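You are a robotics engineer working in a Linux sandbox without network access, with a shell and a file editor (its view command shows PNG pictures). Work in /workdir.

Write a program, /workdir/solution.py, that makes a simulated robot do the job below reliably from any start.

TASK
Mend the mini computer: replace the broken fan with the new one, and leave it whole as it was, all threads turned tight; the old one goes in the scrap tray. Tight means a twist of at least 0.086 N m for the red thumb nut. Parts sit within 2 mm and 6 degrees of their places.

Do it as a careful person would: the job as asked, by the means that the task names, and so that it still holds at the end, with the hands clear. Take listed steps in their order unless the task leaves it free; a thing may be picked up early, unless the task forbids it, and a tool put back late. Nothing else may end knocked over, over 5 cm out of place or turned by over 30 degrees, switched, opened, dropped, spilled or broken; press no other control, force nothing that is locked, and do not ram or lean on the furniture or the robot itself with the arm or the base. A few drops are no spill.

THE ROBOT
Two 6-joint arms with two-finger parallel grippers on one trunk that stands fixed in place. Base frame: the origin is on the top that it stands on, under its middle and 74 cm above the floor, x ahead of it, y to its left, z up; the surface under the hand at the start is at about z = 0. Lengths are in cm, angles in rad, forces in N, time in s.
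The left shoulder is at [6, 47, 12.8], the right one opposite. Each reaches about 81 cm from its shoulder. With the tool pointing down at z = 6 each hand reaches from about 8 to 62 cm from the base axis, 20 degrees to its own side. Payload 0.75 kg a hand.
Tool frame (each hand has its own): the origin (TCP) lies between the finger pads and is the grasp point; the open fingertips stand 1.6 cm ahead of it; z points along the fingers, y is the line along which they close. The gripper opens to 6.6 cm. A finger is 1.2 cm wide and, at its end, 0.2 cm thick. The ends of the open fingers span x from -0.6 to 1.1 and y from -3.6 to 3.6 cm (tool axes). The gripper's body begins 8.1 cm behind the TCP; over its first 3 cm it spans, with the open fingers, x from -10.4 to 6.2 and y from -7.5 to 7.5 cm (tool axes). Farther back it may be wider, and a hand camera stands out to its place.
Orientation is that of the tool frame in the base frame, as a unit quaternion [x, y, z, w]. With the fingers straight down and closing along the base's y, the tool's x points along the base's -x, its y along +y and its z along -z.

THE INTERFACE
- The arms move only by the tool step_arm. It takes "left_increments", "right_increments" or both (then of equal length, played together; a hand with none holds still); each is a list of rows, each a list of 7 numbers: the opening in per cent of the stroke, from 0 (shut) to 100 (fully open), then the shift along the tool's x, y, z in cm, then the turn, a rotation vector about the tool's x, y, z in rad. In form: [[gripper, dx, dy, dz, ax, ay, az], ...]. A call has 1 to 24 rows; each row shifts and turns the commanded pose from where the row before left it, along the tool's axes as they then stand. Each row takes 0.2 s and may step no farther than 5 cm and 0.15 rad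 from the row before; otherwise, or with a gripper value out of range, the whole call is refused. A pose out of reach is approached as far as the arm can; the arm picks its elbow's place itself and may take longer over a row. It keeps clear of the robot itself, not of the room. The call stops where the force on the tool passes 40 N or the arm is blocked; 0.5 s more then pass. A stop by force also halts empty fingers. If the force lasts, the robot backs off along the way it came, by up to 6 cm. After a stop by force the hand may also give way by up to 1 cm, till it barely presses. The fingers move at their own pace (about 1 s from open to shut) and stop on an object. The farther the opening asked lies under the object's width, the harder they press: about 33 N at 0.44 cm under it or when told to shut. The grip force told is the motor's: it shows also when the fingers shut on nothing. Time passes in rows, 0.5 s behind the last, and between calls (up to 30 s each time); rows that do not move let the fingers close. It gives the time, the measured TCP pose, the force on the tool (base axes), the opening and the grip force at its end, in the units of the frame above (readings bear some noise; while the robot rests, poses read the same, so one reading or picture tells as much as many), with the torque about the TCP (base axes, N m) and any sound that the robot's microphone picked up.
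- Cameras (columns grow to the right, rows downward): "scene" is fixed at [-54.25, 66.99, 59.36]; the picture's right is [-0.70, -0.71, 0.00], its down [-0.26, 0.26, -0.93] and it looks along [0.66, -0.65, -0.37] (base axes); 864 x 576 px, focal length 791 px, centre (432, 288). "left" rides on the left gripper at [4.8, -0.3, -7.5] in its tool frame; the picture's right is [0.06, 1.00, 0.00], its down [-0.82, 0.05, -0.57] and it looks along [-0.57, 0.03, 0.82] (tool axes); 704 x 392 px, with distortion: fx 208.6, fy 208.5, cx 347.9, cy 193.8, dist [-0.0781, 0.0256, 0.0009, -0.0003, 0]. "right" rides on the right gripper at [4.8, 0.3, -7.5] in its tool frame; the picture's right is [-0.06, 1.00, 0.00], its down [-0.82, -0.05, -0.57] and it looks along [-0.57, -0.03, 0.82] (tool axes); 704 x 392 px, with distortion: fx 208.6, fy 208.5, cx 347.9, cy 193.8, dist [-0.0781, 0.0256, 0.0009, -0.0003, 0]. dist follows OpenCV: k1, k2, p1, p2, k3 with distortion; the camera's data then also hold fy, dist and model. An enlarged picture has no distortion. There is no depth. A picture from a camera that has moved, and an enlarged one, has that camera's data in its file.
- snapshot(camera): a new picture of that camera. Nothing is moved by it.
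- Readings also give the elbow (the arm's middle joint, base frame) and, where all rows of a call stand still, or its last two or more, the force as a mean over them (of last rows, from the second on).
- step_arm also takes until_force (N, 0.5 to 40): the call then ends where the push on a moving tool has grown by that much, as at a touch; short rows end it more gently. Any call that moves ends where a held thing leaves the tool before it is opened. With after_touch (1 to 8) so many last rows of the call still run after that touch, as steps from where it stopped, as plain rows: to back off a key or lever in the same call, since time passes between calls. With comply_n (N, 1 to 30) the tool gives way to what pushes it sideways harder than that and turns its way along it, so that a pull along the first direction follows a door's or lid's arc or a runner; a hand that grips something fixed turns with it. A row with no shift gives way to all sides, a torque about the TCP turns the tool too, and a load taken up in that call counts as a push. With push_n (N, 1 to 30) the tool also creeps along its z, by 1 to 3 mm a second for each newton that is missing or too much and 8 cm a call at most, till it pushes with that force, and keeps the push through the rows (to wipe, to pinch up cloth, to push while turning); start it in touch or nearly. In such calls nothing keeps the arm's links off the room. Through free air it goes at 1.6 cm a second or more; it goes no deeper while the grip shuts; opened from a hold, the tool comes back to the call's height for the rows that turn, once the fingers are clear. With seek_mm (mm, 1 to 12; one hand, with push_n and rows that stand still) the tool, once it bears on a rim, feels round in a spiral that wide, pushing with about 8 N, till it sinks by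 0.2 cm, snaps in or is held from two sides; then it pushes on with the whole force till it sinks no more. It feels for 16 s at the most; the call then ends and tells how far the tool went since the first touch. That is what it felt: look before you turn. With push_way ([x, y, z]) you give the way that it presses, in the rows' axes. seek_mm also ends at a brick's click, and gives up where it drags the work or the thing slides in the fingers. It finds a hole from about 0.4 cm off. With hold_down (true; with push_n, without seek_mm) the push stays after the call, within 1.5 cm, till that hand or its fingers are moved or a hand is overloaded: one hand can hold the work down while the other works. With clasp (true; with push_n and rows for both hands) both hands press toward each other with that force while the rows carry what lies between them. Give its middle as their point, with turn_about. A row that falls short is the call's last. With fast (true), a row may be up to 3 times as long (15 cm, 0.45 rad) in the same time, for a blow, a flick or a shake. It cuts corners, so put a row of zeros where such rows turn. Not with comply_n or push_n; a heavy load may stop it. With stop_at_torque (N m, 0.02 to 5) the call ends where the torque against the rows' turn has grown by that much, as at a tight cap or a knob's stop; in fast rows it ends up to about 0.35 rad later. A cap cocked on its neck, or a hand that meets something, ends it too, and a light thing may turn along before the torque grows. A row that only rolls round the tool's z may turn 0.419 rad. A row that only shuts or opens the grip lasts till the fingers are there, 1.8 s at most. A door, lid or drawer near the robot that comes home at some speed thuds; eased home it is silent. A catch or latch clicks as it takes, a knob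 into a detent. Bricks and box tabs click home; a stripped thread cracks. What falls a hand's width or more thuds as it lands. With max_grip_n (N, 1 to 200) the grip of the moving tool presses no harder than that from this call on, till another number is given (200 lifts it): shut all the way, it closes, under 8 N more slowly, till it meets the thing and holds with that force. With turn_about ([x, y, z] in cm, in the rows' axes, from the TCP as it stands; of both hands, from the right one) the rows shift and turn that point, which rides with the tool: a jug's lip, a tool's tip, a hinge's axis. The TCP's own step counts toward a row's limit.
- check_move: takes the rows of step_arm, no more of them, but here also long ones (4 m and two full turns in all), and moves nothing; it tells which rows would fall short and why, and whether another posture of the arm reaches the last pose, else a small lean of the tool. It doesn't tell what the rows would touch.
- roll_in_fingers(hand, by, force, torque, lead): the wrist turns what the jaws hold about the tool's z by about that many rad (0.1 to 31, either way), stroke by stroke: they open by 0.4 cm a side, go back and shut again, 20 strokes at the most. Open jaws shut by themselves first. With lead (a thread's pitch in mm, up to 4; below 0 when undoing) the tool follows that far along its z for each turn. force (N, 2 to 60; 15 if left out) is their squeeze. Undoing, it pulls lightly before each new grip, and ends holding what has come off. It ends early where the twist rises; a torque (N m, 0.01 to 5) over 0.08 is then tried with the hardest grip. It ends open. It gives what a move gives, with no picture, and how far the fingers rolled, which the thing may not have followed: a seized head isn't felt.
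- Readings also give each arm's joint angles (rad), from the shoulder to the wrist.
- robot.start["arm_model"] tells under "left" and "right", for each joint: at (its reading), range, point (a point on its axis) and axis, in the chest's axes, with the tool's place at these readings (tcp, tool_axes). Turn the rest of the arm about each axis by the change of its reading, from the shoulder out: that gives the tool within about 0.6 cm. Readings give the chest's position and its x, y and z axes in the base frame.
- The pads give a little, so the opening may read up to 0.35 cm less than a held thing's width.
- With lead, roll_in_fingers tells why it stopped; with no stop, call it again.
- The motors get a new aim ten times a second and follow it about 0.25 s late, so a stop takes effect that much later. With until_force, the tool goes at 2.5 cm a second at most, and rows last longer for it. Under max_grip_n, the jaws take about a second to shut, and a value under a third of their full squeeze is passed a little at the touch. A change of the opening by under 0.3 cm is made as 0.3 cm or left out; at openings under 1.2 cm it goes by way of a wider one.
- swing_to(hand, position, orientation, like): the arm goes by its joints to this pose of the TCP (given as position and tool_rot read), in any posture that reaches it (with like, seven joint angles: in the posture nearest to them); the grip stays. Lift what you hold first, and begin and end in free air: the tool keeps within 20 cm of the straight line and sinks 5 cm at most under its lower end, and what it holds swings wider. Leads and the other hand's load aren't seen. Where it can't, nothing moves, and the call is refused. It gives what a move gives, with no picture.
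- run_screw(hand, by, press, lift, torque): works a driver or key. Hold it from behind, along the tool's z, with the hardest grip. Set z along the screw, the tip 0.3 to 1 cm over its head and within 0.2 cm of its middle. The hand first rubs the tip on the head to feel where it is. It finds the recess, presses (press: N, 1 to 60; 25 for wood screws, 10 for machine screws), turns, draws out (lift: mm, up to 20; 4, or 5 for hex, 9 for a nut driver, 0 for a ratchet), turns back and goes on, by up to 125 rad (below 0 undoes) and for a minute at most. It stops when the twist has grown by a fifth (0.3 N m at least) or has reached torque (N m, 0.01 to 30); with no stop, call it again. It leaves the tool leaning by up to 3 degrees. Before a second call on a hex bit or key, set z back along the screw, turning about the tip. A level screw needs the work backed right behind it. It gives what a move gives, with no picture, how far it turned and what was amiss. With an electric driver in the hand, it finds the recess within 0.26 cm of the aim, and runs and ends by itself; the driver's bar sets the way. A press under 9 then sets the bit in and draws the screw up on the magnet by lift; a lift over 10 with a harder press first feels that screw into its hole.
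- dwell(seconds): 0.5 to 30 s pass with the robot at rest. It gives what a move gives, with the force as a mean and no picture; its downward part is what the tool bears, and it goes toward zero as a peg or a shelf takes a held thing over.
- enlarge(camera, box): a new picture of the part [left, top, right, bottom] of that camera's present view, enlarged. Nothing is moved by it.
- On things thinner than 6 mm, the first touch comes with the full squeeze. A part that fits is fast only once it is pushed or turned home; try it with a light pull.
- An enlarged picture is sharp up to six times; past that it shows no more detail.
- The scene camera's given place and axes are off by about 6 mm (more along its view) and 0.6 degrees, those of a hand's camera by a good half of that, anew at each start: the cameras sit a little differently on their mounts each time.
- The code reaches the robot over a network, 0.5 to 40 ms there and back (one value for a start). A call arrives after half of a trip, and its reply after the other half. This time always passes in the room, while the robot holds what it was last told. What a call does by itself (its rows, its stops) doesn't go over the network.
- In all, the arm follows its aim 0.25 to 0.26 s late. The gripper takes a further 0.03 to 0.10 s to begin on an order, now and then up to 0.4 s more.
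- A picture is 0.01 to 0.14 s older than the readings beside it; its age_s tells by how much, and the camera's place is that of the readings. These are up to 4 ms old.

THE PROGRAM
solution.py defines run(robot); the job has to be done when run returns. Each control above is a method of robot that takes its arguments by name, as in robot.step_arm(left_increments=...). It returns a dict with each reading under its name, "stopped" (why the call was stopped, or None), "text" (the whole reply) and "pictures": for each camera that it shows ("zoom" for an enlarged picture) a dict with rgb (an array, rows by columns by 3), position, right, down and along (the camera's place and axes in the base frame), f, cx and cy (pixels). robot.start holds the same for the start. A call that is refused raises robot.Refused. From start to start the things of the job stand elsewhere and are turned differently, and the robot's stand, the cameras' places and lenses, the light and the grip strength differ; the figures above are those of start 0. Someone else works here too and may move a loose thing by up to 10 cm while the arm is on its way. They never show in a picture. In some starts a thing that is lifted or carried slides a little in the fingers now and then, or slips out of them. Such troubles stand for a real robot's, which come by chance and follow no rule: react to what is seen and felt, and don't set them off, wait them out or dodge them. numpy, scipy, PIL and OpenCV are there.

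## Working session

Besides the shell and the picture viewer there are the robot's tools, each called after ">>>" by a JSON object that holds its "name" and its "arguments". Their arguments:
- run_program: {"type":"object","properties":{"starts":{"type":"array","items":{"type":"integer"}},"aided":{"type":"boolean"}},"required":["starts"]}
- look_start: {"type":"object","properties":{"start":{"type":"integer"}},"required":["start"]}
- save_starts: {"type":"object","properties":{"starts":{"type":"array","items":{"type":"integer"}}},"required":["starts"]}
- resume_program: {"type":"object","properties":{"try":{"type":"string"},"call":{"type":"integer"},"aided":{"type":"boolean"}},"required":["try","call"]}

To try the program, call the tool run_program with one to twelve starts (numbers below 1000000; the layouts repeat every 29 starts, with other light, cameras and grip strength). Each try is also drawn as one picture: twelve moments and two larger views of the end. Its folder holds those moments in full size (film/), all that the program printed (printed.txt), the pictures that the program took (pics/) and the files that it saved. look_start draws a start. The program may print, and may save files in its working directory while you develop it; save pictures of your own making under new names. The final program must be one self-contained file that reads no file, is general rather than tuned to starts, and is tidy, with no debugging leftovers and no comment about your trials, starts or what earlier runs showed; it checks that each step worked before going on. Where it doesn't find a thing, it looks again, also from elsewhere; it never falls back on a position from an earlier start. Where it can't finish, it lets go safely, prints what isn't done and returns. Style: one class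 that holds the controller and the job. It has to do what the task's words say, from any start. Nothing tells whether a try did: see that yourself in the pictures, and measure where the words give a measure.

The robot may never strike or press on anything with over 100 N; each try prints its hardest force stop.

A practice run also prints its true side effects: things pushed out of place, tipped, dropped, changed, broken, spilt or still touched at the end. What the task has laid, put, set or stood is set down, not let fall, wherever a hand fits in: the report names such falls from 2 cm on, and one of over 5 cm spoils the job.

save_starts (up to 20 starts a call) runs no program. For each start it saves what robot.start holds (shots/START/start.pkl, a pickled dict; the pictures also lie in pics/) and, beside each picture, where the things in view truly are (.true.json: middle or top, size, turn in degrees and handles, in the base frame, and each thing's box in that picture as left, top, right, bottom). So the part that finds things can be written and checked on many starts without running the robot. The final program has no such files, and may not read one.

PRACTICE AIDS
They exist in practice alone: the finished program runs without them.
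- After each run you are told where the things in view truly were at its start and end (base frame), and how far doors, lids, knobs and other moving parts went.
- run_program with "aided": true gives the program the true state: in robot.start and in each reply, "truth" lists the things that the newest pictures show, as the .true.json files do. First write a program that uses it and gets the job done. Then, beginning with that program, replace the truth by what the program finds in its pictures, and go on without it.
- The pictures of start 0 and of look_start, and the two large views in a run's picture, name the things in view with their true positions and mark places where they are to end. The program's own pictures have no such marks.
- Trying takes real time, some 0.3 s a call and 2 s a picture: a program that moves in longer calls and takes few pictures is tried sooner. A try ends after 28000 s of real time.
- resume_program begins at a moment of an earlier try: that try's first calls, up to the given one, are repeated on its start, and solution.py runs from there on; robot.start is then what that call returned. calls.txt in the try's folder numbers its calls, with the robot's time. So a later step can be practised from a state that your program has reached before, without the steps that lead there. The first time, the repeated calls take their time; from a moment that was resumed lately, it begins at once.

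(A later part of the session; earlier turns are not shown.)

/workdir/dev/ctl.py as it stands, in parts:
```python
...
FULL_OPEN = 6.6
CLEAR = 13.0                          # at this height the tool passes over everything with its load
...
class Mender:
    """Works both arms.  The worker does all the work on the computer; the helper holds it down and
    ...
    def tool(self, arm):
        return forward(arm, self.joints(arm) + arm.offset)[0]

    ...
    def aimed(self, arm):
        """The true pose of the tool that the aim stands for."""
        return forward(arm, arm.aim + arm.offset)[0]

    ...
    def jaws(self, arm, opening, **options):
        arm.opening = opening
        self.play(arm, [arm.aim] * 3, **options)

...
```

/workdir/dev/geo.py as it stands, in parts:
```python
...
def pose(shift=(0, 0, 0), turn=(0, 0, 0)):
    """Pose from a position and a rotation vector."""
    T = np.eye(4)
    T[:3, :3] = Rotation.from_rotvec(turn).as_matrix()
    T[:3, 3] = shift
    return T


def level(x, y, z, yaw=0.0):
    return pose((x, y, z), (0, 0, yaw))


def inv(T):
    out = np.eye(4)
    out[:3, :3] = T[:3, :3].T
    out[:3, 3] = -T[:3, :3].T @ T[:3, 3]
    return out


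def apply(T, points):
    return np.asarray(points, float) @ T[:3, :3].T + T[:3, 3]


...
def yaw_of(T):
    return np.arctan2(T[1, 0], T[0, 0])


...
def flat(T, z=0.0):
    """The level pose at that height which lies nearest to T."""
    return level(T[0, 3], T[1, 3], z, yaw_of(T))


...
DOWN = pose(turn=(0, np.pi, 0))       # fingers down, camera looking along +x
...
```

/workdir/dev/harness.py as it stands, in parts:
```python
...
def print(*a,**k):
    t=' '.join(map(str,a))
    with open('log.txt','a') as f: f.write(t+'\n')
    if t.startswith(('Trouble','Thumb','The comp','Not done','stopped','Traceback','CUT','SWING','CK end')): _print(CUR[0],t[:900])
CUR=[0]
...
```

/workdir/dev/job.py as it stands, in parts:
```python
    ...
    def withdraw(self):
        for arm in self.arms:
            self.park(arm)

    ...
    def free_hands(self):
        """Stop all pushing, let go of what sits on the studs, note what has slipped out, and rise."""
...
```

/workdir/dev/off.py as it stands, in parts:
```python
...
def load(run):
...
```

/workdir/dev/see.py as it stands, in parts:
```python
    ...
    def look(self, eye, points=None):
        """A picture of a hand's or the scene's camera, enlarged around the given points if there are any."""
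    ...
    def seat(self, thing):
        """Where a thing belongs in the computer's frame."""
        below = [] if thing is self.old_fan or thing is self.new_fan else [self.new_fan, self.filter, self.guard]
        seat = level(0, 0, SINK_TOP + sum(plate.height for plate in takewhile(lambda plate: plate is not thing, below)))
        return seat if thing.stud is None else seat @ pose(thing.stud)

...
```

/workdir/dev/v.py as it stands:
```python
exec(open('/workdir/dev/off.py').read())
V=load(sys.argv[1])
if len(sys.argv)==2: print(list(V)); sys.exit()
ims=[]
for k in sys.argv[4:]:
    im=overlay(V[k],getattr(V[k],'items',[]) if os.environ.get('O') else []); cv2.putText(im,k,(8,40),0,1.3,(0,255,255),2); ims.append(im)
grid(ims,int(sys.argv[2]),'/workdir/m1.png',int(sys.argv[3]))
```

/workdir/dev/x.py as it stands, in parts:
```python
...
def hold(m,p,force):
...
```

```bash
cd /workdir; cut -c1-200 runs/047_start48/log.txt; python3 - <<'E'
import json
for t in json.load(open(sorted(__import__('glob').glob('/workdir/shots/0/pics/*scene*.true.json'))[0]))['things']: print(t)
E
```

```text
  scan left 1 dust filter False [26.184 -3.96   0.   ] 0.42 (array([25.662, -3.827, -0.419]), np.float64(0.2))
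  scan left 2 dust filter False [56.148  8.712  0.   ] 0.0 
  scan left 3 dust filter False [27.504  0.924  0.   ] 0.0 
  scan left 4 dust filter False [25.656 -2.64   3.97 ] 0.38 (array([25.748, -2.862,  3.092]), np.float64(0.3))
  scan left 5 dust filter False [27.504  1.188  3.97 ] 0.45 (array([27.71 ,  1.93 ,  4.244]), np.float64(0.1))
  scan left 6 dust filter False [27.372 -3.696  3.97 ] 0.0 
  scan left 7 dust filter False [27.24   1.716  6.7  ] 0.76 (array([27.506,  1.811,  6.024]), np.float64(0.2))
  scan left 8 dust filter False [27.24  -1.452  6.7  ] 0.0 
  leaning 9 0.84 (array([25.68 , -2.325,  5.672]), np.float64(27.375197668687004))
 loose 10 0.98 [-0.5 -0.4  0.7  0.1  0.2 -0. ]
  grip 27.2 32.0 11.0 5.0 0.29 -0.3
 loose 11 0.89 [ 0.1  0.2 -0.3  0.1  0.   0. ]
  settle 2 [-0.1  0.4  1.4 -0.   0.2  0.1]
 loose 12 0.83 [ 0.  -0.1  0.  -0.   0.  -0. ]
  settle 1 [-0.4  0.6  0.3 -0.2  0.1 -0.1]
  shut 4.88 33.1 [18.7 -0.6  8.9]
 load 13 0.82 [ 0.3  0.1 -0.3  0.1 -0.1  0.5]
 load 14 0.87 [ 0.1 -0.   0.  -0.  -0.   0.1]
  settle 2 [-0.2 -0.9 -0.6  0.2  0.1  0.1]
  down [-0.5 -3.4  1.3 -0.5  0.3 -0.1] 11.84
CK r0 call 329 t 773.0 real 76
 loose 15 0.95 [-1.2 -3.1  0.3  0.2  0.1  0.5]
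  grip 0.0 0.0 0.0 5.0 2.02 -0.48
 loose 16 0.95 [ 0.2 -0.6 -0.1  0.1 -0.  -0. ]
  settle 2 [ 0.   1.9  1.3 -0.2 -0.   0. ]
 loose 17 0.91 [-0.1  0.1 -0.   0.   0.1  0.1]
  settle 1 [ 0.3 -0.4 -0.3  0.1  0.1  0. ]
  shut 4.88 33.0 [-12.7   0.4  18. ]
 load 18 0.88 [-0.1  0.  -0.   0.  -0.1 -0. ]
CK d1 call 351 t 818.9 real 107
  scan left 20 dust filter False [ 22.884 -14.52    0.   ] 0.94 (array([ 22.835, -14.435,   0.07 ]), np.float64(0.2))
CK r1 call 356 t 829.4 real 116
CK end call 356 t 829.4 real 116
{'name': 'mini computer', 'centre': [19.9, 2.5, 4.4], 'size': [16.0, 13.0, 8.8], 'yaw': -38.0, 'tilt': 0, 'foot_top_z': [0.0, 8.8], 'box': [346, 382, 447, 470]}
{'name': 'new fan', 'centre': [36.7, -12.6, 0.8], 'size': [5.0, 5.0, 1.5], 'yaw': 45.0, 'tilt': 0, 'foot_top_z': [0.0, 1.5], 'box': [379, 350, 410, 371]}
{'name': 'dust filter', 'centre': [19.9, 2.5, 7.0], 'size': [5.0, 5.0, 0.6], 'yaw': -38.0, 'tilt': 0, 'foot_top_z': [6.7, 7.3], 'box': [374, 384, 413, 404]}
{'name': 'finger guard', 'centre': [19.9, 2.5, 7.5], 'size': [5.0, 5.0, 0.5], 'yaw': -38.0, 'tilt': 0, 'foot_top_z': [7.3, 7.8], 'box': [374, 378, 413, 400]}
{'name': 'red thumb nut', 'centre': [17.0, 2.1, 8.3], 'size': [1.6, 1.6, 1.1], 'yaw': -38.0, 'tilt': 0, 'foot_top_z': [7.8, 8.9], 'box': [403, 384, 415, 396]}
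{'name': 'red thumb nut', 'centre': [22.7, 2.8, 8.3], 'size': [1.6, 1.6, 1.1], 'yaw': -38.0, 'tilt': 0, 'foot_top_z': [7.8, 8.9], 'box': [372, 372, 384, 384]}
{'name': 'broken fan', 'centre': [19.9, 2.5, 5.9], 'size': [5.0, 5.0, 1.5], 'yaw': -38.0, 'tilt': 0, 'foot_top_z': [5.2, 6.7], 'box': [374, 389, 413, 414]}
{'name': 'scrap tray', 'top': [31.2, -25.9, 0.4], 'size': [10.0, 12.0], 'yaw': -108.0}
{'name': 'leaflet', 'centre': [54.7, -2.5, 13.3], 'size': [42.0, 19.3, 26.5], 'yaw': -82.0, 'tilt': 0, 'foot_top_z': [0.0, 26.5], 'box': [151, 174, 403, 415]}
{'name': 'scrap tray', 'centre': [31.2, -25.9, 1.4], 'size': [11.0, 13.0, 2.8], 'yaw': -108.0, 'tilt': 0, 'foot_top_z': [0.0, 2.8], 'box': [430, 317, 519, 370]}
```

```bash
cd /workdir; python3 dev/v.py 047_start48 2 700 15 20 12 13
```

```text
(no output)
```

View /workdir/m1.png

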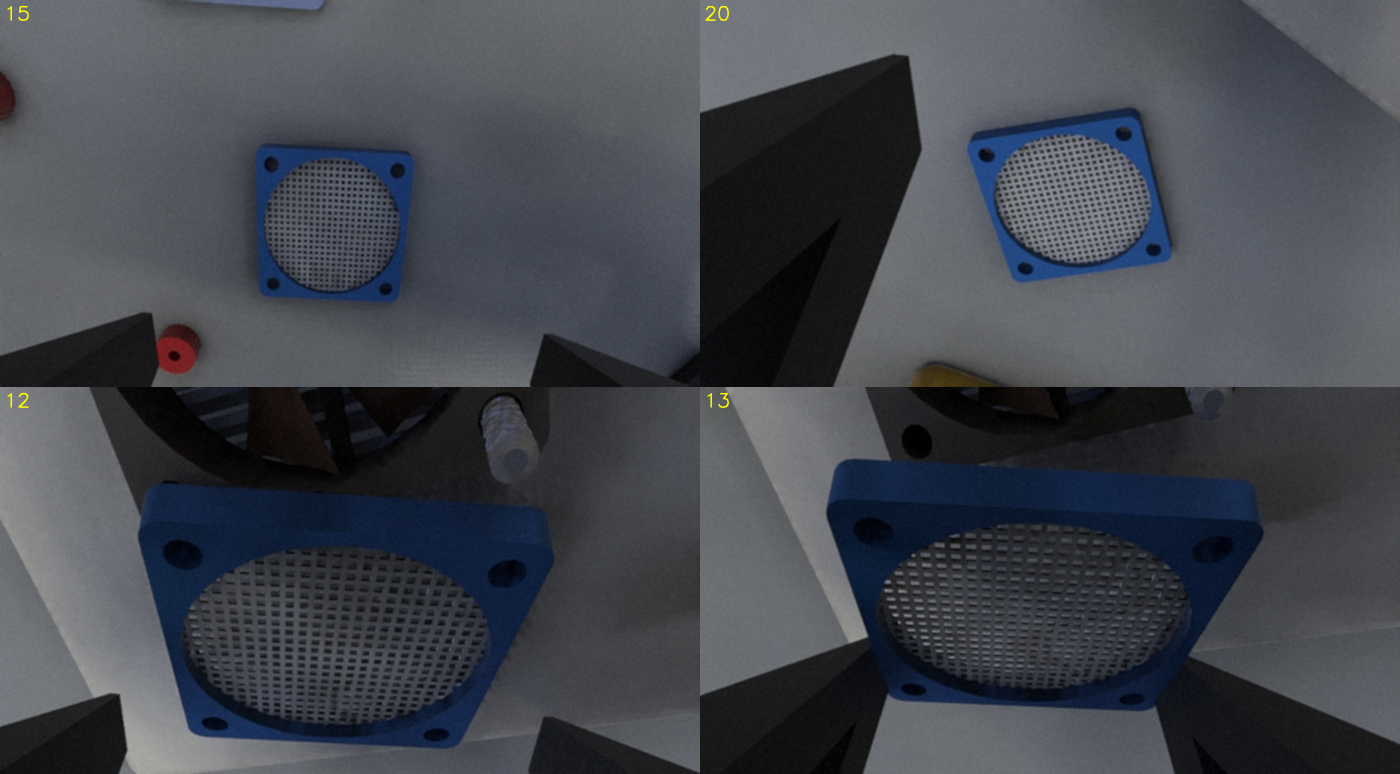

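```bash
cd /workdir/dev; mkdir -p old/v47; cp geo.py things.py ctl.py see.py job.py old/v47/; cat > z7.py <<'E'
NAMES={'broken fan':'broken','new fan':'new fan','dust filter':'filter','finger guard':'guard','thumb nut':'nut'}
def tell(m,th):
    m.look(m.scene)
    for t in m.robot.truth or []:
        if NAMES[th.name] in t['name'] and t['foot_top_z'][0]<7.75+(th.stud is None)*9: print('DROPPED',t['name'],apply(inv(flat(m.pc)),t['centre']).round(1),t['centre'],'tilt',t['tilt'],'z',t['foot_top_z'])
_travel=Mender.travel
def travel(m,arm,goal):
    th=arm.held
    if not hasattr(m,'rng'): m.rng=np.random.default_rng(int(1000*abs(m.arms[0].aim).sum())); m.dropped=[]
    if th is not None and th.place is None:
        key=[t is th for t in m.things].index(True)
        a,b,c=m.tool(arm)[:2,3],goal[:2,3],m.pc[:2,3]
        out=np.linalg.norm(a-c)<6; back=np.linalg.norm(b-c)<8
        if key not in m.dropped and out!=back and (back or th is m.old_fan or m.rng.random()<0.5):
            m.dropped.append(key)
            near,far=(a,b) if out else (b,a)
            near=(m.pc@m.seat(th))[:2,3]
            p=near+(far-near)/np.linalg.norm(far-near)*m.rng.uniform(0,11)
            T=level(*p,CLEAR,yaw_of(m.aimed(arm)@DOWN))@DOWN
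            _travel(m,arm,T@pose((-arm.hold[0,3],0,0)))
            m.jaws(arm,FULL_OPEN if th.stud is None else 3.0)
            m.free_hands(); m.withdraw(); tell(m,th)
            raise RuntimeError('forced drop of '+th.name)
    _travel(m,arm,goal)
Mender.travel=travel
E
sed -i "s/if t.startswith(('Trouble'/if 'forced' not in t and t.startswith(('Trouble'/" harness.py
MAXFAIL=22 EXP=z7.py python3 mk.py
```

```text
(no output)
```

>>> {"name": "run_program", "arguments": {"starts": [0,1,2,3,5,9,12,14,21,22,25,26], "aided": true}}

```text
start 0: the program ran to its end; ended at 834 s after 337 calls; force stops 0; side effects: none; picture: runs/048_start0/film.png
truly, at the start (base frame, cm): mini computer middle [19.9, 2.5, 4.4], turned -38.0 degrees; new fan middle [36.7, -12.6, 0.8], turned 45.0 degrees; dust filter middle [19.9, 2.5, 7.0], turned -38.0 degrees; finger guard middle [19.9, 2.5, 7.5], turned -38.0 degrees; red thumb nut middle [17.0, 2.1, 8.3], turned -38.0 degrees; red thumb nut middle [22.7, 2.8, 8.3], turned -38.0 degrees; broken fan middle [19.9, 2.5, 5.9], turned -38.0 degrees; scrap tray top [31.2, -25.9, 0.4], turned -108.0 degrees; leaflet middle [54.7, -2.5, 13.3], turned -82.0 degrees; scrap tray middle [31.2, -25.9, 1.4], turned -108.0 degrees
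truly, at the end (base frame, cm): 
3 Trouble: the finger guard is not where it was
3 Trouble: the finger guard is not where it was
3 Trouble: the finger guard is not where it was
3 Trouble: the finger guard is not where it was
3 Trouble: the finger guard is not where it was
3 Trouble: the finger guard is not where it was
3 Trouble: the finger guard is not on the studs
3 Not done: take off the guard; take off the filter; scrap the broken fan; fit the new fan; fit the filter; fit the guard; screw on the first nut; screw on the second nut; withdraw the hands
3 CK end call 337 t 834.2 real 1272

start 1: the program ran to its end; ended at 2374 s after 1132 calls; force stops 0; side effects: none; picture: runs/048_start1/film.png
truly, at the start (base frame, cm): mini computer middle [22.3, 14.4, 4.4], turned -45.0 degrees; new fan middle [40.8, 3.9, 0.8], turned 122.0 degrees; dust filter middle [22.3, 14.4, 7.0], turned -45.0 degrees; finger guard middle [22.3, 14.4, 7.5], turned -45.0 degrees; red thumb nut middle [19.4, 14.4, 8.3], turned -45.0 degrees; red thumb nut middle [25.1, 14.4, 8.3], turned -45.0 degrees; broken fan middle [22.3, 14.4, 5.9], turned -45.0 degrees; scrap tray top [27.5, -17.3, 0.4], turned -58.0 degrees; scrap tray middle [27.5, -17.3, 1.4], turned -58.0 degrees
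truly, at the end (base frame, cm): mini computer middle [22.2, 14.5, 4.4], turned -45.0 degrees; new fan middle [22.2, 14.5, 5.9], turned -45.0 degrees; dust filter middle [22.2, 14.5, 7.0], turned -45.0 degrees; finger guard middle [22.2, 14.5, 7.5], turned 135.0 degrees; red thumb nut middle [19.4, 14.5, 8.3], turned 92.0 degrees; red thumb nut middle [25.1, 14.5, 8.3], turned -107.0 degrees; broken fan middle [28.4, -16.7, 1.2], turned -57.0 degrees; scrap tray top [27.5, -17.3, 0.4], turned -58.0 degrees; scrap tray middle [27.5, -17.3, 1.4], turned -58.0 degrees
5 Trouble: the broken fan binds on the other stud
8 Trouble: the finger guard is not where it was
9 Thumb nut tightened to about 0.19 N m.
10 Thumb nut tightened to about 0.22 N m.
11 The computer is mended.
11 CK end call 1132 t 2373.9 real 2431

start 2: the program ran to its end; ended at 1465 s after 642 calls; force stops 0; side effects: mc fan old was dropped, not set down; picture: runs/048_start2/film.png
truly, at the start (base frame, cm): mini computer middle [24.4, 7.1, 4.4], turned -38.0 degrees; new fan middle [21.4, -11.2, 0.8], turned 104.0 degrees; dust filter middle [24.4, 7.1, 7.0], turned -38.0 degrees; finger guard middle [24.4, 7.1, 7.5], turned -38.0 degrees; red thumb nut middle [21.6, 6.7, 8.3], turned -38.0 degrees; red thumb nut middle [27.2, 7.4, 8.3], turned -38.0 degrees; broken fan middle [24.4, 7.1, 5.9], turned -38.0 degrees; scrap tray top [33.1, -24.4, 0.4], turned -73.0 degrees; leaflet middle [57.1, 2.2, 13.3], turned -83.0 degrees; scrap tray middle [33.1, -24.4, 1.4], turned -73.0 degrees
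truly, at the end (base frame, cm): mini computer middle [24.4, 7.1, 4.4], turned -38.0 degrees; new fan middle [21.4, -11.2, 0.8], turned 104.0 degrees; dust filter middle [11.9, 17.4, 1.1], turned 136.0 degrees; finger guard middle [6.2, 12.8, 0.3], turned 136.0 degrees; red thumb nut middle [10.6, 16.4, 0.6], turned -91.0 degrees; red thumb nut middle [17.7, 23.8, 0.6], turned -48.0 degrees; broken fan middle [15.6, 1.2, 2.5], turned -22.0 degrees; scrap tray top [33.1, -24.4, 0.4], turned -73.0 degrees; scrap tray middle [33.1, -24.4, 1.4], turned -73.0 degrees
5 Trouble: the broken fan is not where it was
5 Trouble: the broken fan is not where it was
5 Trouble: the broken fan is not where it was
5 Trouble: the broken fan is not where it was
5 Trouble: the broken fan is not where it was
5 Trouble: the broken fan is not where it was
5 Trouble: the broken fan is not where it was
5 Not done: scrap the broken fan; fit the new fan; fit the filter; fit the guard; screw on the first nut; screw on the second nut; withdraw the hands
5 CK end call 642 t 1465.0 real 2188

start 3: the program ran to its end; ended at 2228 s after 942 calls; force stops 0; side effects: none; picture: runs/048_start3/film.png
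truly, at the start (base frame, cm): mini computer middle [20.2, 8.7, 4.4], turned -21.0 degrees; new fan middle [15.9, -4.9, 0.8], turned 10.0 degrees; dust filter middle [20.2, 8.7, 7.0], turned -21.0 degrees; finger guard middle [20.2, 8.7, 7.5], turned -21.0 degrees; red thumb nut middle [17.6, 7.6, 8.3], turned -21.0 degrees; red thumb nut middle [22.8, 9.8, 8.3], turned -21.0 degrees; broken fan middle [20.2, 8.7, 5.9], turned -21.0 degrees; scrap tray top [37.8, -17.6, 0.4], turned -7.0 degrees; leaflet middle [49.6, 15.5, 13.3], turned -84.0 degrees; scrap tray middle [37.8, -17.6, 1.4], turned -7.0 degrees
truly, at the end (base frame, cm): mini computer middle [20.2, 8.8, 4.4], turned -22.0 degrees; new fan middle [7.6, 2.0, 2.5], turned -72.0 degrees; dust filter middle [0.0, 21.4, 0.3], turned -90.0 degrees; finger guard middle [19.6, 24.5, 0.3], turned -60.0 degrees; red thumb nut middle [5.2, 15.6, 0.6], turned -79.0 degrees; red thumb nut middle [20.7, 16.7, 0.6], turned 137.0 degrees; broken fan middle [37.9, -17.5, 1.2], turned -97.0 degrees; scrap tray top [37.8, -17.6, 0.4], turned -7.0 degrees; scrap tray middle [37.8, -17.6, 1.4], turned -7.0 degrees; leaflet middle [49.6, 15.5, 13.3], turned -84.0 degrees
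6 Trouble: the new fan is not to be seen
6 Trouble: the new fan is not to be seen
6 Trouble: the new fan is not to be seen
6 Trouble: the new fan is not to be seen
6 Trouble: the new fan is not to be seen
6 Trouble: the new fan is not to be seen
6 Trouble: the new fan is not to be seen
6 Not done: fit the new fan; fit the filter; fit the guard; screw on the first nut; screw on the second nut; withdraw the hands
6 CK end call 942 t 2227.8 real 2766

start 5: the program ran to its end; ended at 3657 s after 1964 calls; force stops 0; side effects: none; picture: runs/048_start5/film.png
truly, at the start (base frame, cm): mini computer middle [17.4, -2.6, 4.4], turned -122.0 degrees; new fan middle [19.2, -26.2, 0.8], turned -8.0 degrees; dust filter middle [17.4, -2.6, 7.0], turned -122.0 degrees; finger guard middle [17.4, -2.6, 7.5], turned -122.0 degrees; red thumb nut middle [16.8, 0.2, 8.3], turned -122.0 degrees; red thumb nut middle [18.1, -5.3, 8.3], turned -122.0 degrees; broken fan middle [17.4, -2.6, 5.9], turned -122.0 degrees; scrap tray top [36.2, -15.3, 0.4], turned 13.0 degrees; scrap tray middle [36.2, -15.3, 1.4], turned 13.0 degrees; leaflet middle [57.3, -17.6, 13.3], turned -87.0 degrees
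truly, at the end (base frame, cm): mini computer middle [17.4, -2.6, 4.4], turned -122.0 degrees; new fan middle [17.4, -2.6, 6.0], turned -122.0 degrees; dust filter middle [17.3, -2.6, 7.0], turned -123.0 degrees; finger guard middle [17.4, -2.5, 7.5], turned -123.0 degrees; red thumb nut middle [16.7, 0.2, 8.3], turned -46.0 degrees; red thumb nut middle [18.0, -5.3, 8.3], turned -144.0 degrees; broken fan middle [35.8, -15.5, 1.2], turned 103.0 degrees; scrap tray top [35.6, -15.5, 0.4], turned 13.0 degrees; scrap tray middle [35.6, -15.5, 1.4], turned 13.0 degrees; leaflet middle [57.3, -17.6, 13.3], turned -87.0 degrees
9 Thumb nut tightened to about 0.17 N m.
10 Trouble: a thumb nut does not get tight
10 Trouble: a thumb nut does not get tight
10 Trouble: a thumb nut does not get tight
10 Trouble: a thumb nut does not get tight
10 Trouble: a thumb nut does not get tight
10 Trouble: a thumb nut does not get tight
10 Trouble: a thumb nut does not get tight
10 Not done: screw on the second nut; withdraw the hands
10 CK end call 1964 t 3657.5 real 3440

start 9: the program ran to its end; ended at 2433 s after 1153 calls; force stops 0; side effects: none; picture: runs/048_start9/film.png
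truly, at the start (base frame, cm): mini computer middle [15.7, 13.7, 4.4], turned -33.0 degrees; new fan middle [14.3, -4.9, 0.8], turned 88.0 degrees; dust filter middle [15.7, 13.7, 7.0], turned -33.0 degrees; finger guard middle [15.7, 13.7, 7.5], turned -33.0 degrees; red thumb nut middle [12.9, 13.2, 8.3], turned -33.0 degrees; red thumb nut middle [18.5, 14.3, 8.3], turned -33.0 degrees; broken fan middle [15.7, 13.7, 5.9], turned -33.0 degrees; scrap tray top [18.7, -23.4, 0.4], turned -56.0 degrees; leaflet middle [43.5, -3.8, 13.3], turned -82.0 degrees; scrap tray middle [18.7, -23.4, 1.4], turned -56.0 degrees
truly, at the end (base frame, cm): mini computer middle [15.6, 14.1, 4.4], turned -34.0 degrees; new fan middle [15.6, 14.1, 5.9], turned -34.0 degrees; dust filter middle [15.7, 14.0, 7.0], turned -34.0 degrees; finger guard middle [15.6, 14.1, 7.5], turned -34.0 degrees; red thumb nut middle [12.9, 13.5, 8.3], turned 102.0 degrees; red thumb nut middle [18.4, 14.6, 8.3], turned 111.0 degrees; broken fan middle [17.9, -23.7, 1.2], turned 34.0 degrees; scrap tray top [18.7, -23.4, 0.4], turned -56.0 degrees; scrap tray middle [18.7, -23.4, 1.4], turned -56.0 degrees; leaflet middle [43.5, -3.8, 13.3], turned -82.0 degrees
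5 Trouble: the broken fan binds on the other stud
9 Thumb nut tightened to about 0.16 N m.
10 Thumb nut tightened to about 0.17 N m.
11 The computer is mended.
11 CK end call 1153 t 2433.4 real 2548

start 12: the program ran to its end; ended at 3416 s after 1914 calls; force stops 0; side effects: none; picture: runs/048_start12/film.png
truly, at the start (base frame, cm): mini computer middle [20.4, 10.5, 4.4], turned -138.0 degrees; new fan middle [29.3, -13.4, 0.8], turned -34.0 degrees; dust filter middle [20.4, 10.5, 7.0], turned -138.0 degrees; finger guard middle [20.4, 10.5, 7.5], turned -138.0 degrees; red thumb nut middle [20.5, 13.3, 8.3], turned -138.0 degrees; red thumb nut middle [20.2, 7.7, 8.3], turned -138.0 degrees; broken fan middle [20.4, 10.5, 5.9], turned -138.0 degrees; scrap tray top [15.4, -16.9, 0.4], turned -91.0 degrees; leaflet middle [47.8, -7.6, 13.3], turned -97.0 degrees; scrap tray middle [15.4, -16.9, 1.4], turned -91.0 degrees
truly, at the end (base frame, cm): 
7 Trouble: the dust filter binds on the other stud
9 Thumb nut tightened to about 0.18 N m.
10 Trouble: a thumb nut does not get tight
10 Trouble: a thumb nut does not get tight
10 Trouble: a thumb nut does not get tight
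10 Trouble: a thumb nut does not get tight
10 Trouble: a thumb nut does not get tight
10 Trouble: a thumb nut does not get tight
10 Trouble: a thumb nut does not get tight
10 Not done: screw on the second nut; withdraw the hands
10 CK end call 1914 t 3415.8 real 3243

start 14: the program ran to its end; ended at 1157 s after 480 calls; force stops 3, the hardest at 40 N; side effects: mc fan old was dropped, not set down; picture: runs/048_start14/film.png
truly, at the start (base frame, cm): mini computer middle [16.6, 7.1, 4.4], turned -137.0 degrees; new fan middle [37.5, 0.1, 0.8], turned 103.0 degrees; dust filter middle [16.6, 7.1, 7.0], turned -137.0 degrees; finger guard middle [16.6, 7.1, 7.5], turned -137.0 degrees; red thumb nut middle [16.7, 9.9, 8.3], turned -137.0 degrees; red thumb nut middle [16.5, 4.3, 8.3], turned -137.0 degrees; broken fan middle [16.6, 7.1, 5.9], turned -137.0 degrees; scrap tray top [24.9, -16.2, 0.4], turned 144.0 degrees; scrap tray middle [24.9, -16.2, 1.4], turned 144.0 degrees; leaflet middle [56.4, 5.4, 13.3], turned -103.0 degrees
truly, at the end (base frame, cm): mini computer middle [16.8, 8.2, 4.4], turned -142.0 degrees; new fan middle [37.5, 0.1, 0.8], turned 103.0 degrees; dust filter middle [9.4, 14.6, 0.8], turned -128.0 degrees; finger guard middle [8.7, 14.6, 0.3], turned -108.0 degrees; red thumb nut middle [6.1, 17.6, 0.6], turned 157.0 degrees; red thumb nut middle [18.8, 25.0, 0.6], turned -146.0 degrees; broken fan middle [7.2, -1.7, 0.8], turned -28.0 degrees; scrap tray top [24.9, -16.2, 0.4], turned 144.0 degrees; scrap tray middle [24.9, -16.2, 1.4], turned 144.0 degrees
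5 Trouble: the right hand does not get to its place
5 CUT None ["right hand out of reach, approached as far as the arm can: row 1 (row 1: the arm would meet the robot's body; short by 0.4 cm and 0.017 rad)"]
5 Trouble: the right arm stopped: out of reach
5 Trouble: the right hand does not get to its place
5 CUT stopped in row 2 (right hand): the force on the tool passed its limit at 40 N (the readings are from after the stop); the commanded pose is now the measured one []
5 Trouble: the right arm stopped: stopped in row 2 (right hand): the force on the tool passed its limit at 40 N (the readings are from after the stop); the commanded pose is now the measured one
5 CUT None ["right hand out of reach, approached as far as the arm can: row 5 (row 5: the arm would meet the robot's body; short by 0.3 cm and 0.017 rad)"]
5 Trouble: the right arm stopped: out of reach
5 CUT stopped in row 11 (right hand): the force on the tool passed its limit at 40 N (the readings are from after the stop); the commanded pose is now the measured one []
5 Trouble: the right arm stopped: stopped in row 11 (right hand): the force on the tool passed its limit at 40 N (the readings are from after the stop); the commanded pose is now the measured one
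5 CUT stopped in row 9 (right hand): the force on the tool passed its limit at 40 N (the readings are from after the stop); the commanded pose is now the measured one []
5 Trouble: the right arm stopped: stopped in row 9 (right hand): the force on the tool passed its limit at 40 N (the readings are from after the stop); the commanded pose is now the measured one
5 Not done: scrap the broken fan; fit the new fan; fit the filter; fit the guard; screw on the first nut; screw on the second nut; withdraw the hands
5 CK end call 480 t 1156.9 real 1384

start 21: the program ran to its end; ended at 1649 s after 650 calls; force stops 0; side effects: none; picture: runs/048_start21/film.png
truly, at the start (base frame, cm): mini computer middle [20.6, 8.9, 4.4], turned -69.0 degrees; new fan middle [36.0, 6.7, 0.8], turned 86.0 degrees; dust filter middle [20.6, 8.9, 7.0], turned -69.0 degrees; finger guard middle [20.6, 8.9, 7.5], turned -69.0 degrees; red thumb nut middle [18.0, 10.0, 8.3], turned -69.0 degrees; red thumb nut middle [23.2, 7.7, 8.3], turned -69.0 degrees; broken fan middle [20.6, 8.9, 5.9], turned -69.0 degrees; scrap tray top [28.6, -12.4, 0.4], turned 155.0 degrees; scrap tray middle [28.6, -12.4, 1.4], turned 155.0 degrees; leaflet middle [58.7, 16.2, 13.3], turned -85.0 degrees
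truly, at the end (base frame, cm): mini computer middle [22.1, 8.4, 4.4], turned -79.0 degrees; new fan middle [22.1, 8.4, 7.8], turned 101.0 degrees; dust filter middle [14.4, 20.2, 0.3], turned -30.0 degrees; finger guard middle [0.6, 15.4, 0.3], turned -91.0 degrees; red thumb nut middle [8.2, 21.6, 0.6], turned -119.0 degrees; red thumb nut middle [18.3, 25.0, 0.6], turned -113.0 degrees; broken fan middle [29.3, -11.6, 1.2], turned -115.0 degrees; scrap tray top [28.6, -12.4, 0.4], turned 155.0 degrees; scrap tray middle [28.6, -12.4, 1.4], turned 155.0 degrees; leaflet middle [58.7, 16.2, 13.3], turned -85.0 degrees
6 CUT None ['left hand out of reach, approached as far as the arm can: row 14 (row 14: joint 6 at its end (1 is at the shoulder); short by 0.7 cm and 0.122 rad)']
6 Trouble: the left arm stopped: out of reach
6 Trouble: the fingers missed the new fan
6 Trouble: the new fan is not where it was
6 Trouble: the fingers missed the new fan
6 Trouble: the new fan is not where it was
6 Trouble: the new fan is not to be seen in the fingers
6 Trouble: the new fan binds on the other stud
6 Not done: fit the new fan; fit the filter; fit the guard; screw on the first nut; screw on the second nut; withdraw the hands
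6 CK end call 650 t 1649.4 real 1700

start 22: the program ran to its end; ended at 1091 s after 459 calls; force stops 0; side effects: none; picture: runs/048_start22/film.png
truly, at the start (base frame, cm): mini computer middle [16.2, 8.6, 4.4], turned -122.0 degrees; new fan middle [14.0, -13.8, 0.8], turned -22.0 degrees; dust filter middle [16.2, 8.6, 7.0], turned -122.0 degrees; finger guard middle [16.2, 8.6, 7.5], turned -122.0 degrees; red thumb nut middle [15.6, 11.3, 8.3], turned -122.0 degrees; red thumb nut middle [16.9, 5.8, 8.3], turned -122.0 degrees; broken fan middle [16.2, 8.6, 5.9], turned -122.0 degrees; scrap tray top [22.2, -30.0, 0.4], turned -96.0 degrees; leaflet middle [43.7, 0.3, 13.3], turned -81.0 degrees; scrap tray middle [22.2, -30.0, 1.4], turned -96.0 degrees
truly, at the end (base frame, cm): 
5 CUT None ['left hand out of reach, approached as far as the arm can: row 8 (row 8: joint 5 at its end (1 is at the shoulder); short by 0.8 cm and 0.105 rad)']
5 Trouble: the left arm stopped: out of reach
5 CUT None ['left hand out of reach, approached as far as the arm can: row 1 (row 1: joint 5 at its end (1 is at the shoulder); short by 1.0 cm and 0.122 rad)']
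5 Trouble: the left arm stopped: out of reach
5 CUT None ['left hand out of reach, approached as far as the arm can: row 1 (row 1: joint 5 at its end (1 is at the shoulder); short by 1.0 cm and 0.105 rad)']
5 Trouble: the left arm stopped: out of reach
5 CUT None ['left hand out of reach, approached as far as the arm can: row 1 (row 1: joint 5 at its end (1 is at the shoulder); short by 0.9 cm and 0.105 rad)']
5 Trouble: the left arm stopped: out of reach
5 CUT None ['left hand out of reach, approached as far as the arm can: row 1 (row 1: joint 5 at its end (1 is at the shoulder); short by 0.8 cm and 0.105 rad)']
5 Trouble: the left arm stopped: out of reach
5 CUT None ['left hand out of reach, approached as far as the arm can: row 1 (row 1: joint 5 at its end (1 is at the shoulder); short by 0.8 cm and 0.105 rad)']
5 Trouble: the left arm stopped: out of reach
5 CUT None ['left hand out of reach, approached as far as the arm can: row 1 (row 1: joint 5 at its end (1 is at the shoulder); short by 0.6 cm and 0.105 rad)']
5 Trouble: the left arm stopped: out of reach
5 Not done: scrap the broken fan; fit the new fan; fit the filter; fit the guard; screw on the first nut; screw on the second nut; withdraw the hands
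5 CK end call 459 t 1090.9 real 1490

start 25: the program ran to its end; ended at 1985 s after 968 calls; force stops 0; side effects: none; picture: runs/048_start25/film.png
truly, at the start (base frame, cm): mini computer middle [19.0, 13.4, 4.4], turned -85.0 degrees; new fan middle [30.0, -1.8, 0.8], turned -85.0 degrees; dust filter middle [19.0, 13.4, 7.0], turned -85.0 degrees; finger guard middle [19.0, 13.4, 7.5], turned -85.0 degrees; red thumb nut middle [16.8, 15.2, 8.3], turned -85.0 degrees; red thumb nut middle [21.1, 11.5, 8.3], turned -85.0 degrees; broken fan middle [19.0, 13.4, 5.9], turned -85.0 degrees; scrap tray top [13.3, -10.4, 0.4], turned 94.0 degrees
truly, at the end (base frame, cm): mini computer middle [18.8, 13.8, 4.4], turned -84.0 degrees; new fan middle [18.8, 13.8, 5.9], turned -84.0 degrees; dust filter middle [18.8, 13.8, 7.0], turned 6.0 degrees; finger guard middle [18.7, 13.8, 7.5], turned -84.0 degrees; red thumb nut middle [16.6, 15.5, 8.3], turned -39.0 degrees; red thumb nut middle [21.0, 12.0, 8.3], turned -67.0 degrees; broken fan middle [13.2, -10.2, 1.2], turned 94.0 degrees; scrap tray top [13.2, -10.6, 0.4], turned 93.0 degrees; scrap tray middle [13.2, -10.6, 1.4], turned 93.0 degrees
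7 CUT None ["left hand out of reach, approached as far as the arm can: row 8 (row 8: the arm would meet the robot's body; short by 0.5 cm and 0.0 rad)"]
7 Trouble: the left arm stopped: out of reach
7 CUT None ["left hand out of reach, approached as far as the arm can: row 8 (row 8: the arm would meet the robot's body; short by 0.5 cm and 0.0 rad)"]
7 Trouble: the left arm stopped: out of reach
9 Thumb nut tightened to about 0.19 N m.
10 Thumb nut tightened to about 0.17 N m.
11 The computer is mended.
11 CK end call 968 t 1984.9 real 2033

start 26: the program ran to its end; ended at 2516 s after 1092 calls; force stops 0; side effects: none; picture: runs/048_start26/film.png
truly, at the start (base frame, cm): mini computer middle [14.2, 15.6, 4.4], turned -79.0 degrees; new fan middle [13.2, -8.2, 0.8], turned -170.0 degrees; dust filter middle [14.2, 15.6, 7.0], turned -79.0 degrees; finger guard middle [14.2, 15.6, 7.5], turned -79.0 degrees; red thumb nut middle [11.9, 17.2, 8.3], turned -79.0 degrees; red thumb nut middle [16.6, 14.1, 8.3], turned -79.0 degrees; broken fan middle [14.2, 15.6, 5.9], turned -79.0 degrees; scrap tray middle [20.7, -27.8, 1.4], turned -61.0 degrees; leaflet middle [39.2, 8.7, 13.3], turned -74.0 degrees
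truly, at the end (base frame, cm): mini computer middle [14.1, 16.0, 4.4], turned -78.0 degrees; new fan middle [14.1, 16.0, 5.9], turned -78.0 degrees; dust filter middle [14.1, 16.0, 7.0], turned -78.0 degrees; finger guard middle [14.1, 15.9, 7.5], turned -78.0 degrees; red thumb nut middle [11.7, 17.5, 8.3], turned -11.0 degrees; red thumb nut middle [16.4, 14.4, 8.3], turned -109.0 degrees; broken fan middle [21.6, -27.2, 1.2], turned -151.0 degrees; scrap tray top [20.7, -27.8, 0.4], turned -61.0 degrees; scrap tray middle [20.7, -27.8, 1.4], turned -61.0 degrees; leaflet middle [39.2, 8.7, 13.3], turned -74.0 degrees
8 Trouble: the finger guard is not to be seen in the fingers
9 Thumb nut tightened to about 0.17 N m.
10 CUT stopped in row 16 (left hand): the held thing left the tool; the commanded pose is now the measured one []
10 Trouble: the left arm stopped: stopped in row 16 (left hand): the held thing left the tool; the commanded pose is now the measured one
10 Thumb nut tightened to about 0.18 N m.
11 The computer is mended.
11 CK end call 1092 t 2515.9 real 2433
```

```bash
cd /workdir; for s in 0 1 2 3 5 9 12 14 21 22 25 26; do echo "== $s"; grep -h "^DROPPED" runs/048_start$s/log.txt | cut -c9-140; done
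```

```text
== 0
== 1
red thumb nut [-7.1 -2.7  4.8] [15.3, 17.2, 4.8] tilt 0 z [4.2, 5.3]
broken fan [ 1.  -4.1  5.5] [20.1, 10.4, 5.5] tilt 14 z [4.0, 7.0]
new fan [6.5 2.9 5. ] [28.9, 11.5, 5.0] tilt 0 z [4.2, 5.7]
dust filter [-6.1 -3.7  4.5] [15.3, 15.7, 4.5] tilt 0 z [4.2, 4.8]
finger guard [-13.9   1.    0.3] [13.1, 24.6, 0.3] tilt 180 z [0.0, 0.5]
red thumb nut [-5.6 -2.1  4.8] [16.8, 16.7, 4.8] tilt 0 z [4.2, 5.3]
== 2
finger guard [-17.6  -7.    0.3] [6.2, 12.8, 0.3] tilt 180 z [0.0, 0.5]
dust filter [-16.    0.1   1.1] [11.9, 17.4, 1.1] tilt 160 z [0.0, 2.3]
broken fan [ -3.1 -10.3   2.5] [15.6, 1.2, 2.5] tilt 90 z [0.0, 5.0]
== 3
red thumb nut [-16.1   0.5   0.6] [5.2, 15.6, 0.6] tilt 0 z [0.0, 1.1]
red thumb nut [-2.1  7.2  0.6] [20.7, 16.7, 0.6] tilt 0 z [0.0, 1.1]
broken fan [ 3.3 -5.8  5.3] [20.8, 2.8, 5.3] tilt 14 z [3.8, 6.7]
new fan [ -8.6 -11.5   2.5] [7.6, 2.0, 2.5] tilt 90 z [0.0, 5.0]
== 5
broken fan [-0.4  5.9  5. ] [22.3, -6.0, 5.0] tilt 0 z [4.2, 5.7]
new fan [5.7 4.5 5. ] [18.0, -10.5, 5.0] tilt 0 z [4.2, 5.7]
dust filter [ 6.1 -3.   4.5] [11.2, -6.9, 4.5] tilt 0 z [4.2, 4.8]
finger guard [5.4 3.3 4.5] [17.1, -9.7, 4.5] tilt 0 z [4.2, 4.7]
red thumb nut [11.2  1.2  0.6] [12.3, -13.5, 0.6] tilt 180 z [0.0, 1.1]
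== 9
red thumb nut [-6.5 -2.4  4.8] [9.1, 15.7, 4.8] tilt 0 z [4.2, 5.3]
broken fan [ 4.3 -2.4  5.6] [17.9, 9.6, 5.6] tilt 12 z [4.2, 7.1]
new fan [ 4.1 -5.9  5. ] [15.8, 6.9, 5.0] tilt 0 z [4.2, 5.7]
dust filter [-6.7  1.4  4.5] [11.0, 19.1, 4.5] tilt 0 z [4.2, 4.8]
finger guard [-6.  -3.9  4.5] [8.6, 14.3, 4.5] tilt 0 z [4.2, 4.7]
red thumb nut [-1.7  8.6  0.6] [19.4, 22.4, 0.6] tilt 0 z [0.0, 1.1]
== 12
finger guard [ -4.2 -12.6   0.3] [14.3, 22.7, 0.3] tilt 180 z [0.0, 0.5]
== 14
finger guard [  1.5 -10.4   0.3] [8.9, 13.9, 0.3] tilt 0 z [0.0, 0.5]
dust filter [ 1.2 -9.6  0.8] [9.6, 13.5, 0.8] tilt 0 z [0.5, 1.1]
broken fan [13.5 -0.2  0.8] [7.2, -1.6, 0.8] tilt 180 z [0.0, 1.5]
== 21
finger guard [-5.6 -6.8  4.5] [13.2, 11.8, 4.5] tilt 0 z [4.2, 4.7]
broken fan [  9.6 -16.8   0.8] [8.2, -4.1, 0.8] tilt 180 z [0.0, 1.5]
new fan [-2.8  4.5  5. ] [26.7, 12.2, 5.0] tilt 180 z [4.2, 5.7]
== 22
dust filter [-2.9 -8.4  2.1] [10.8, 15.7, 2.1] tilt 130 z [0.0, 4.2]
== 25
finger guard [-1.5 -9.6  0.3] [9.2, 14.2, 0.3] tilt 0 z [0.0, 0.5]
red thumb nut [-5.5 -8.7  0.6] [9.6, 18.7, 0.6] tilt 0 z [0.0, 1.1]
red thumb nut [-12.5   1.6   0.6] [19.2, 26.6, 0.6] tilt 0 z [0.0, 1.1]
red thumb nut [-5.4  1.6  4.8] [19.8, 19.4, 4.8] tilt 0 z [4.2, 5.3]
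== 26
red thumb nut [-4.2 -6.2  4.8] [7.3, 18.7, 4.8] tilt 0 z [4.2, 5.3]
broken fan [17.7 -3.2  0.8] [14.2, -1.3, 0.8] tilt 0 z [0.0, 1.5]
new fan [ 7.1 -1.1  5. ] [14.3, 9.5, 5.0] tilt 0 z [4.2, 5.7]
dust filter [-5.8 -4.1  4.5] [9.0, 20.7, 4.5] tilt 0 z [4.2, 4.8]
finger guard [-6.4  2.9  4.5] [15.9, 22.7, 4.5] tilt 0 z [4.2, 4.7]
red thumb nut [ 0.4 -6.3  4.8] [8.1, 14.4, 4.8] tilt 0 z [4.2, 5.3]
```

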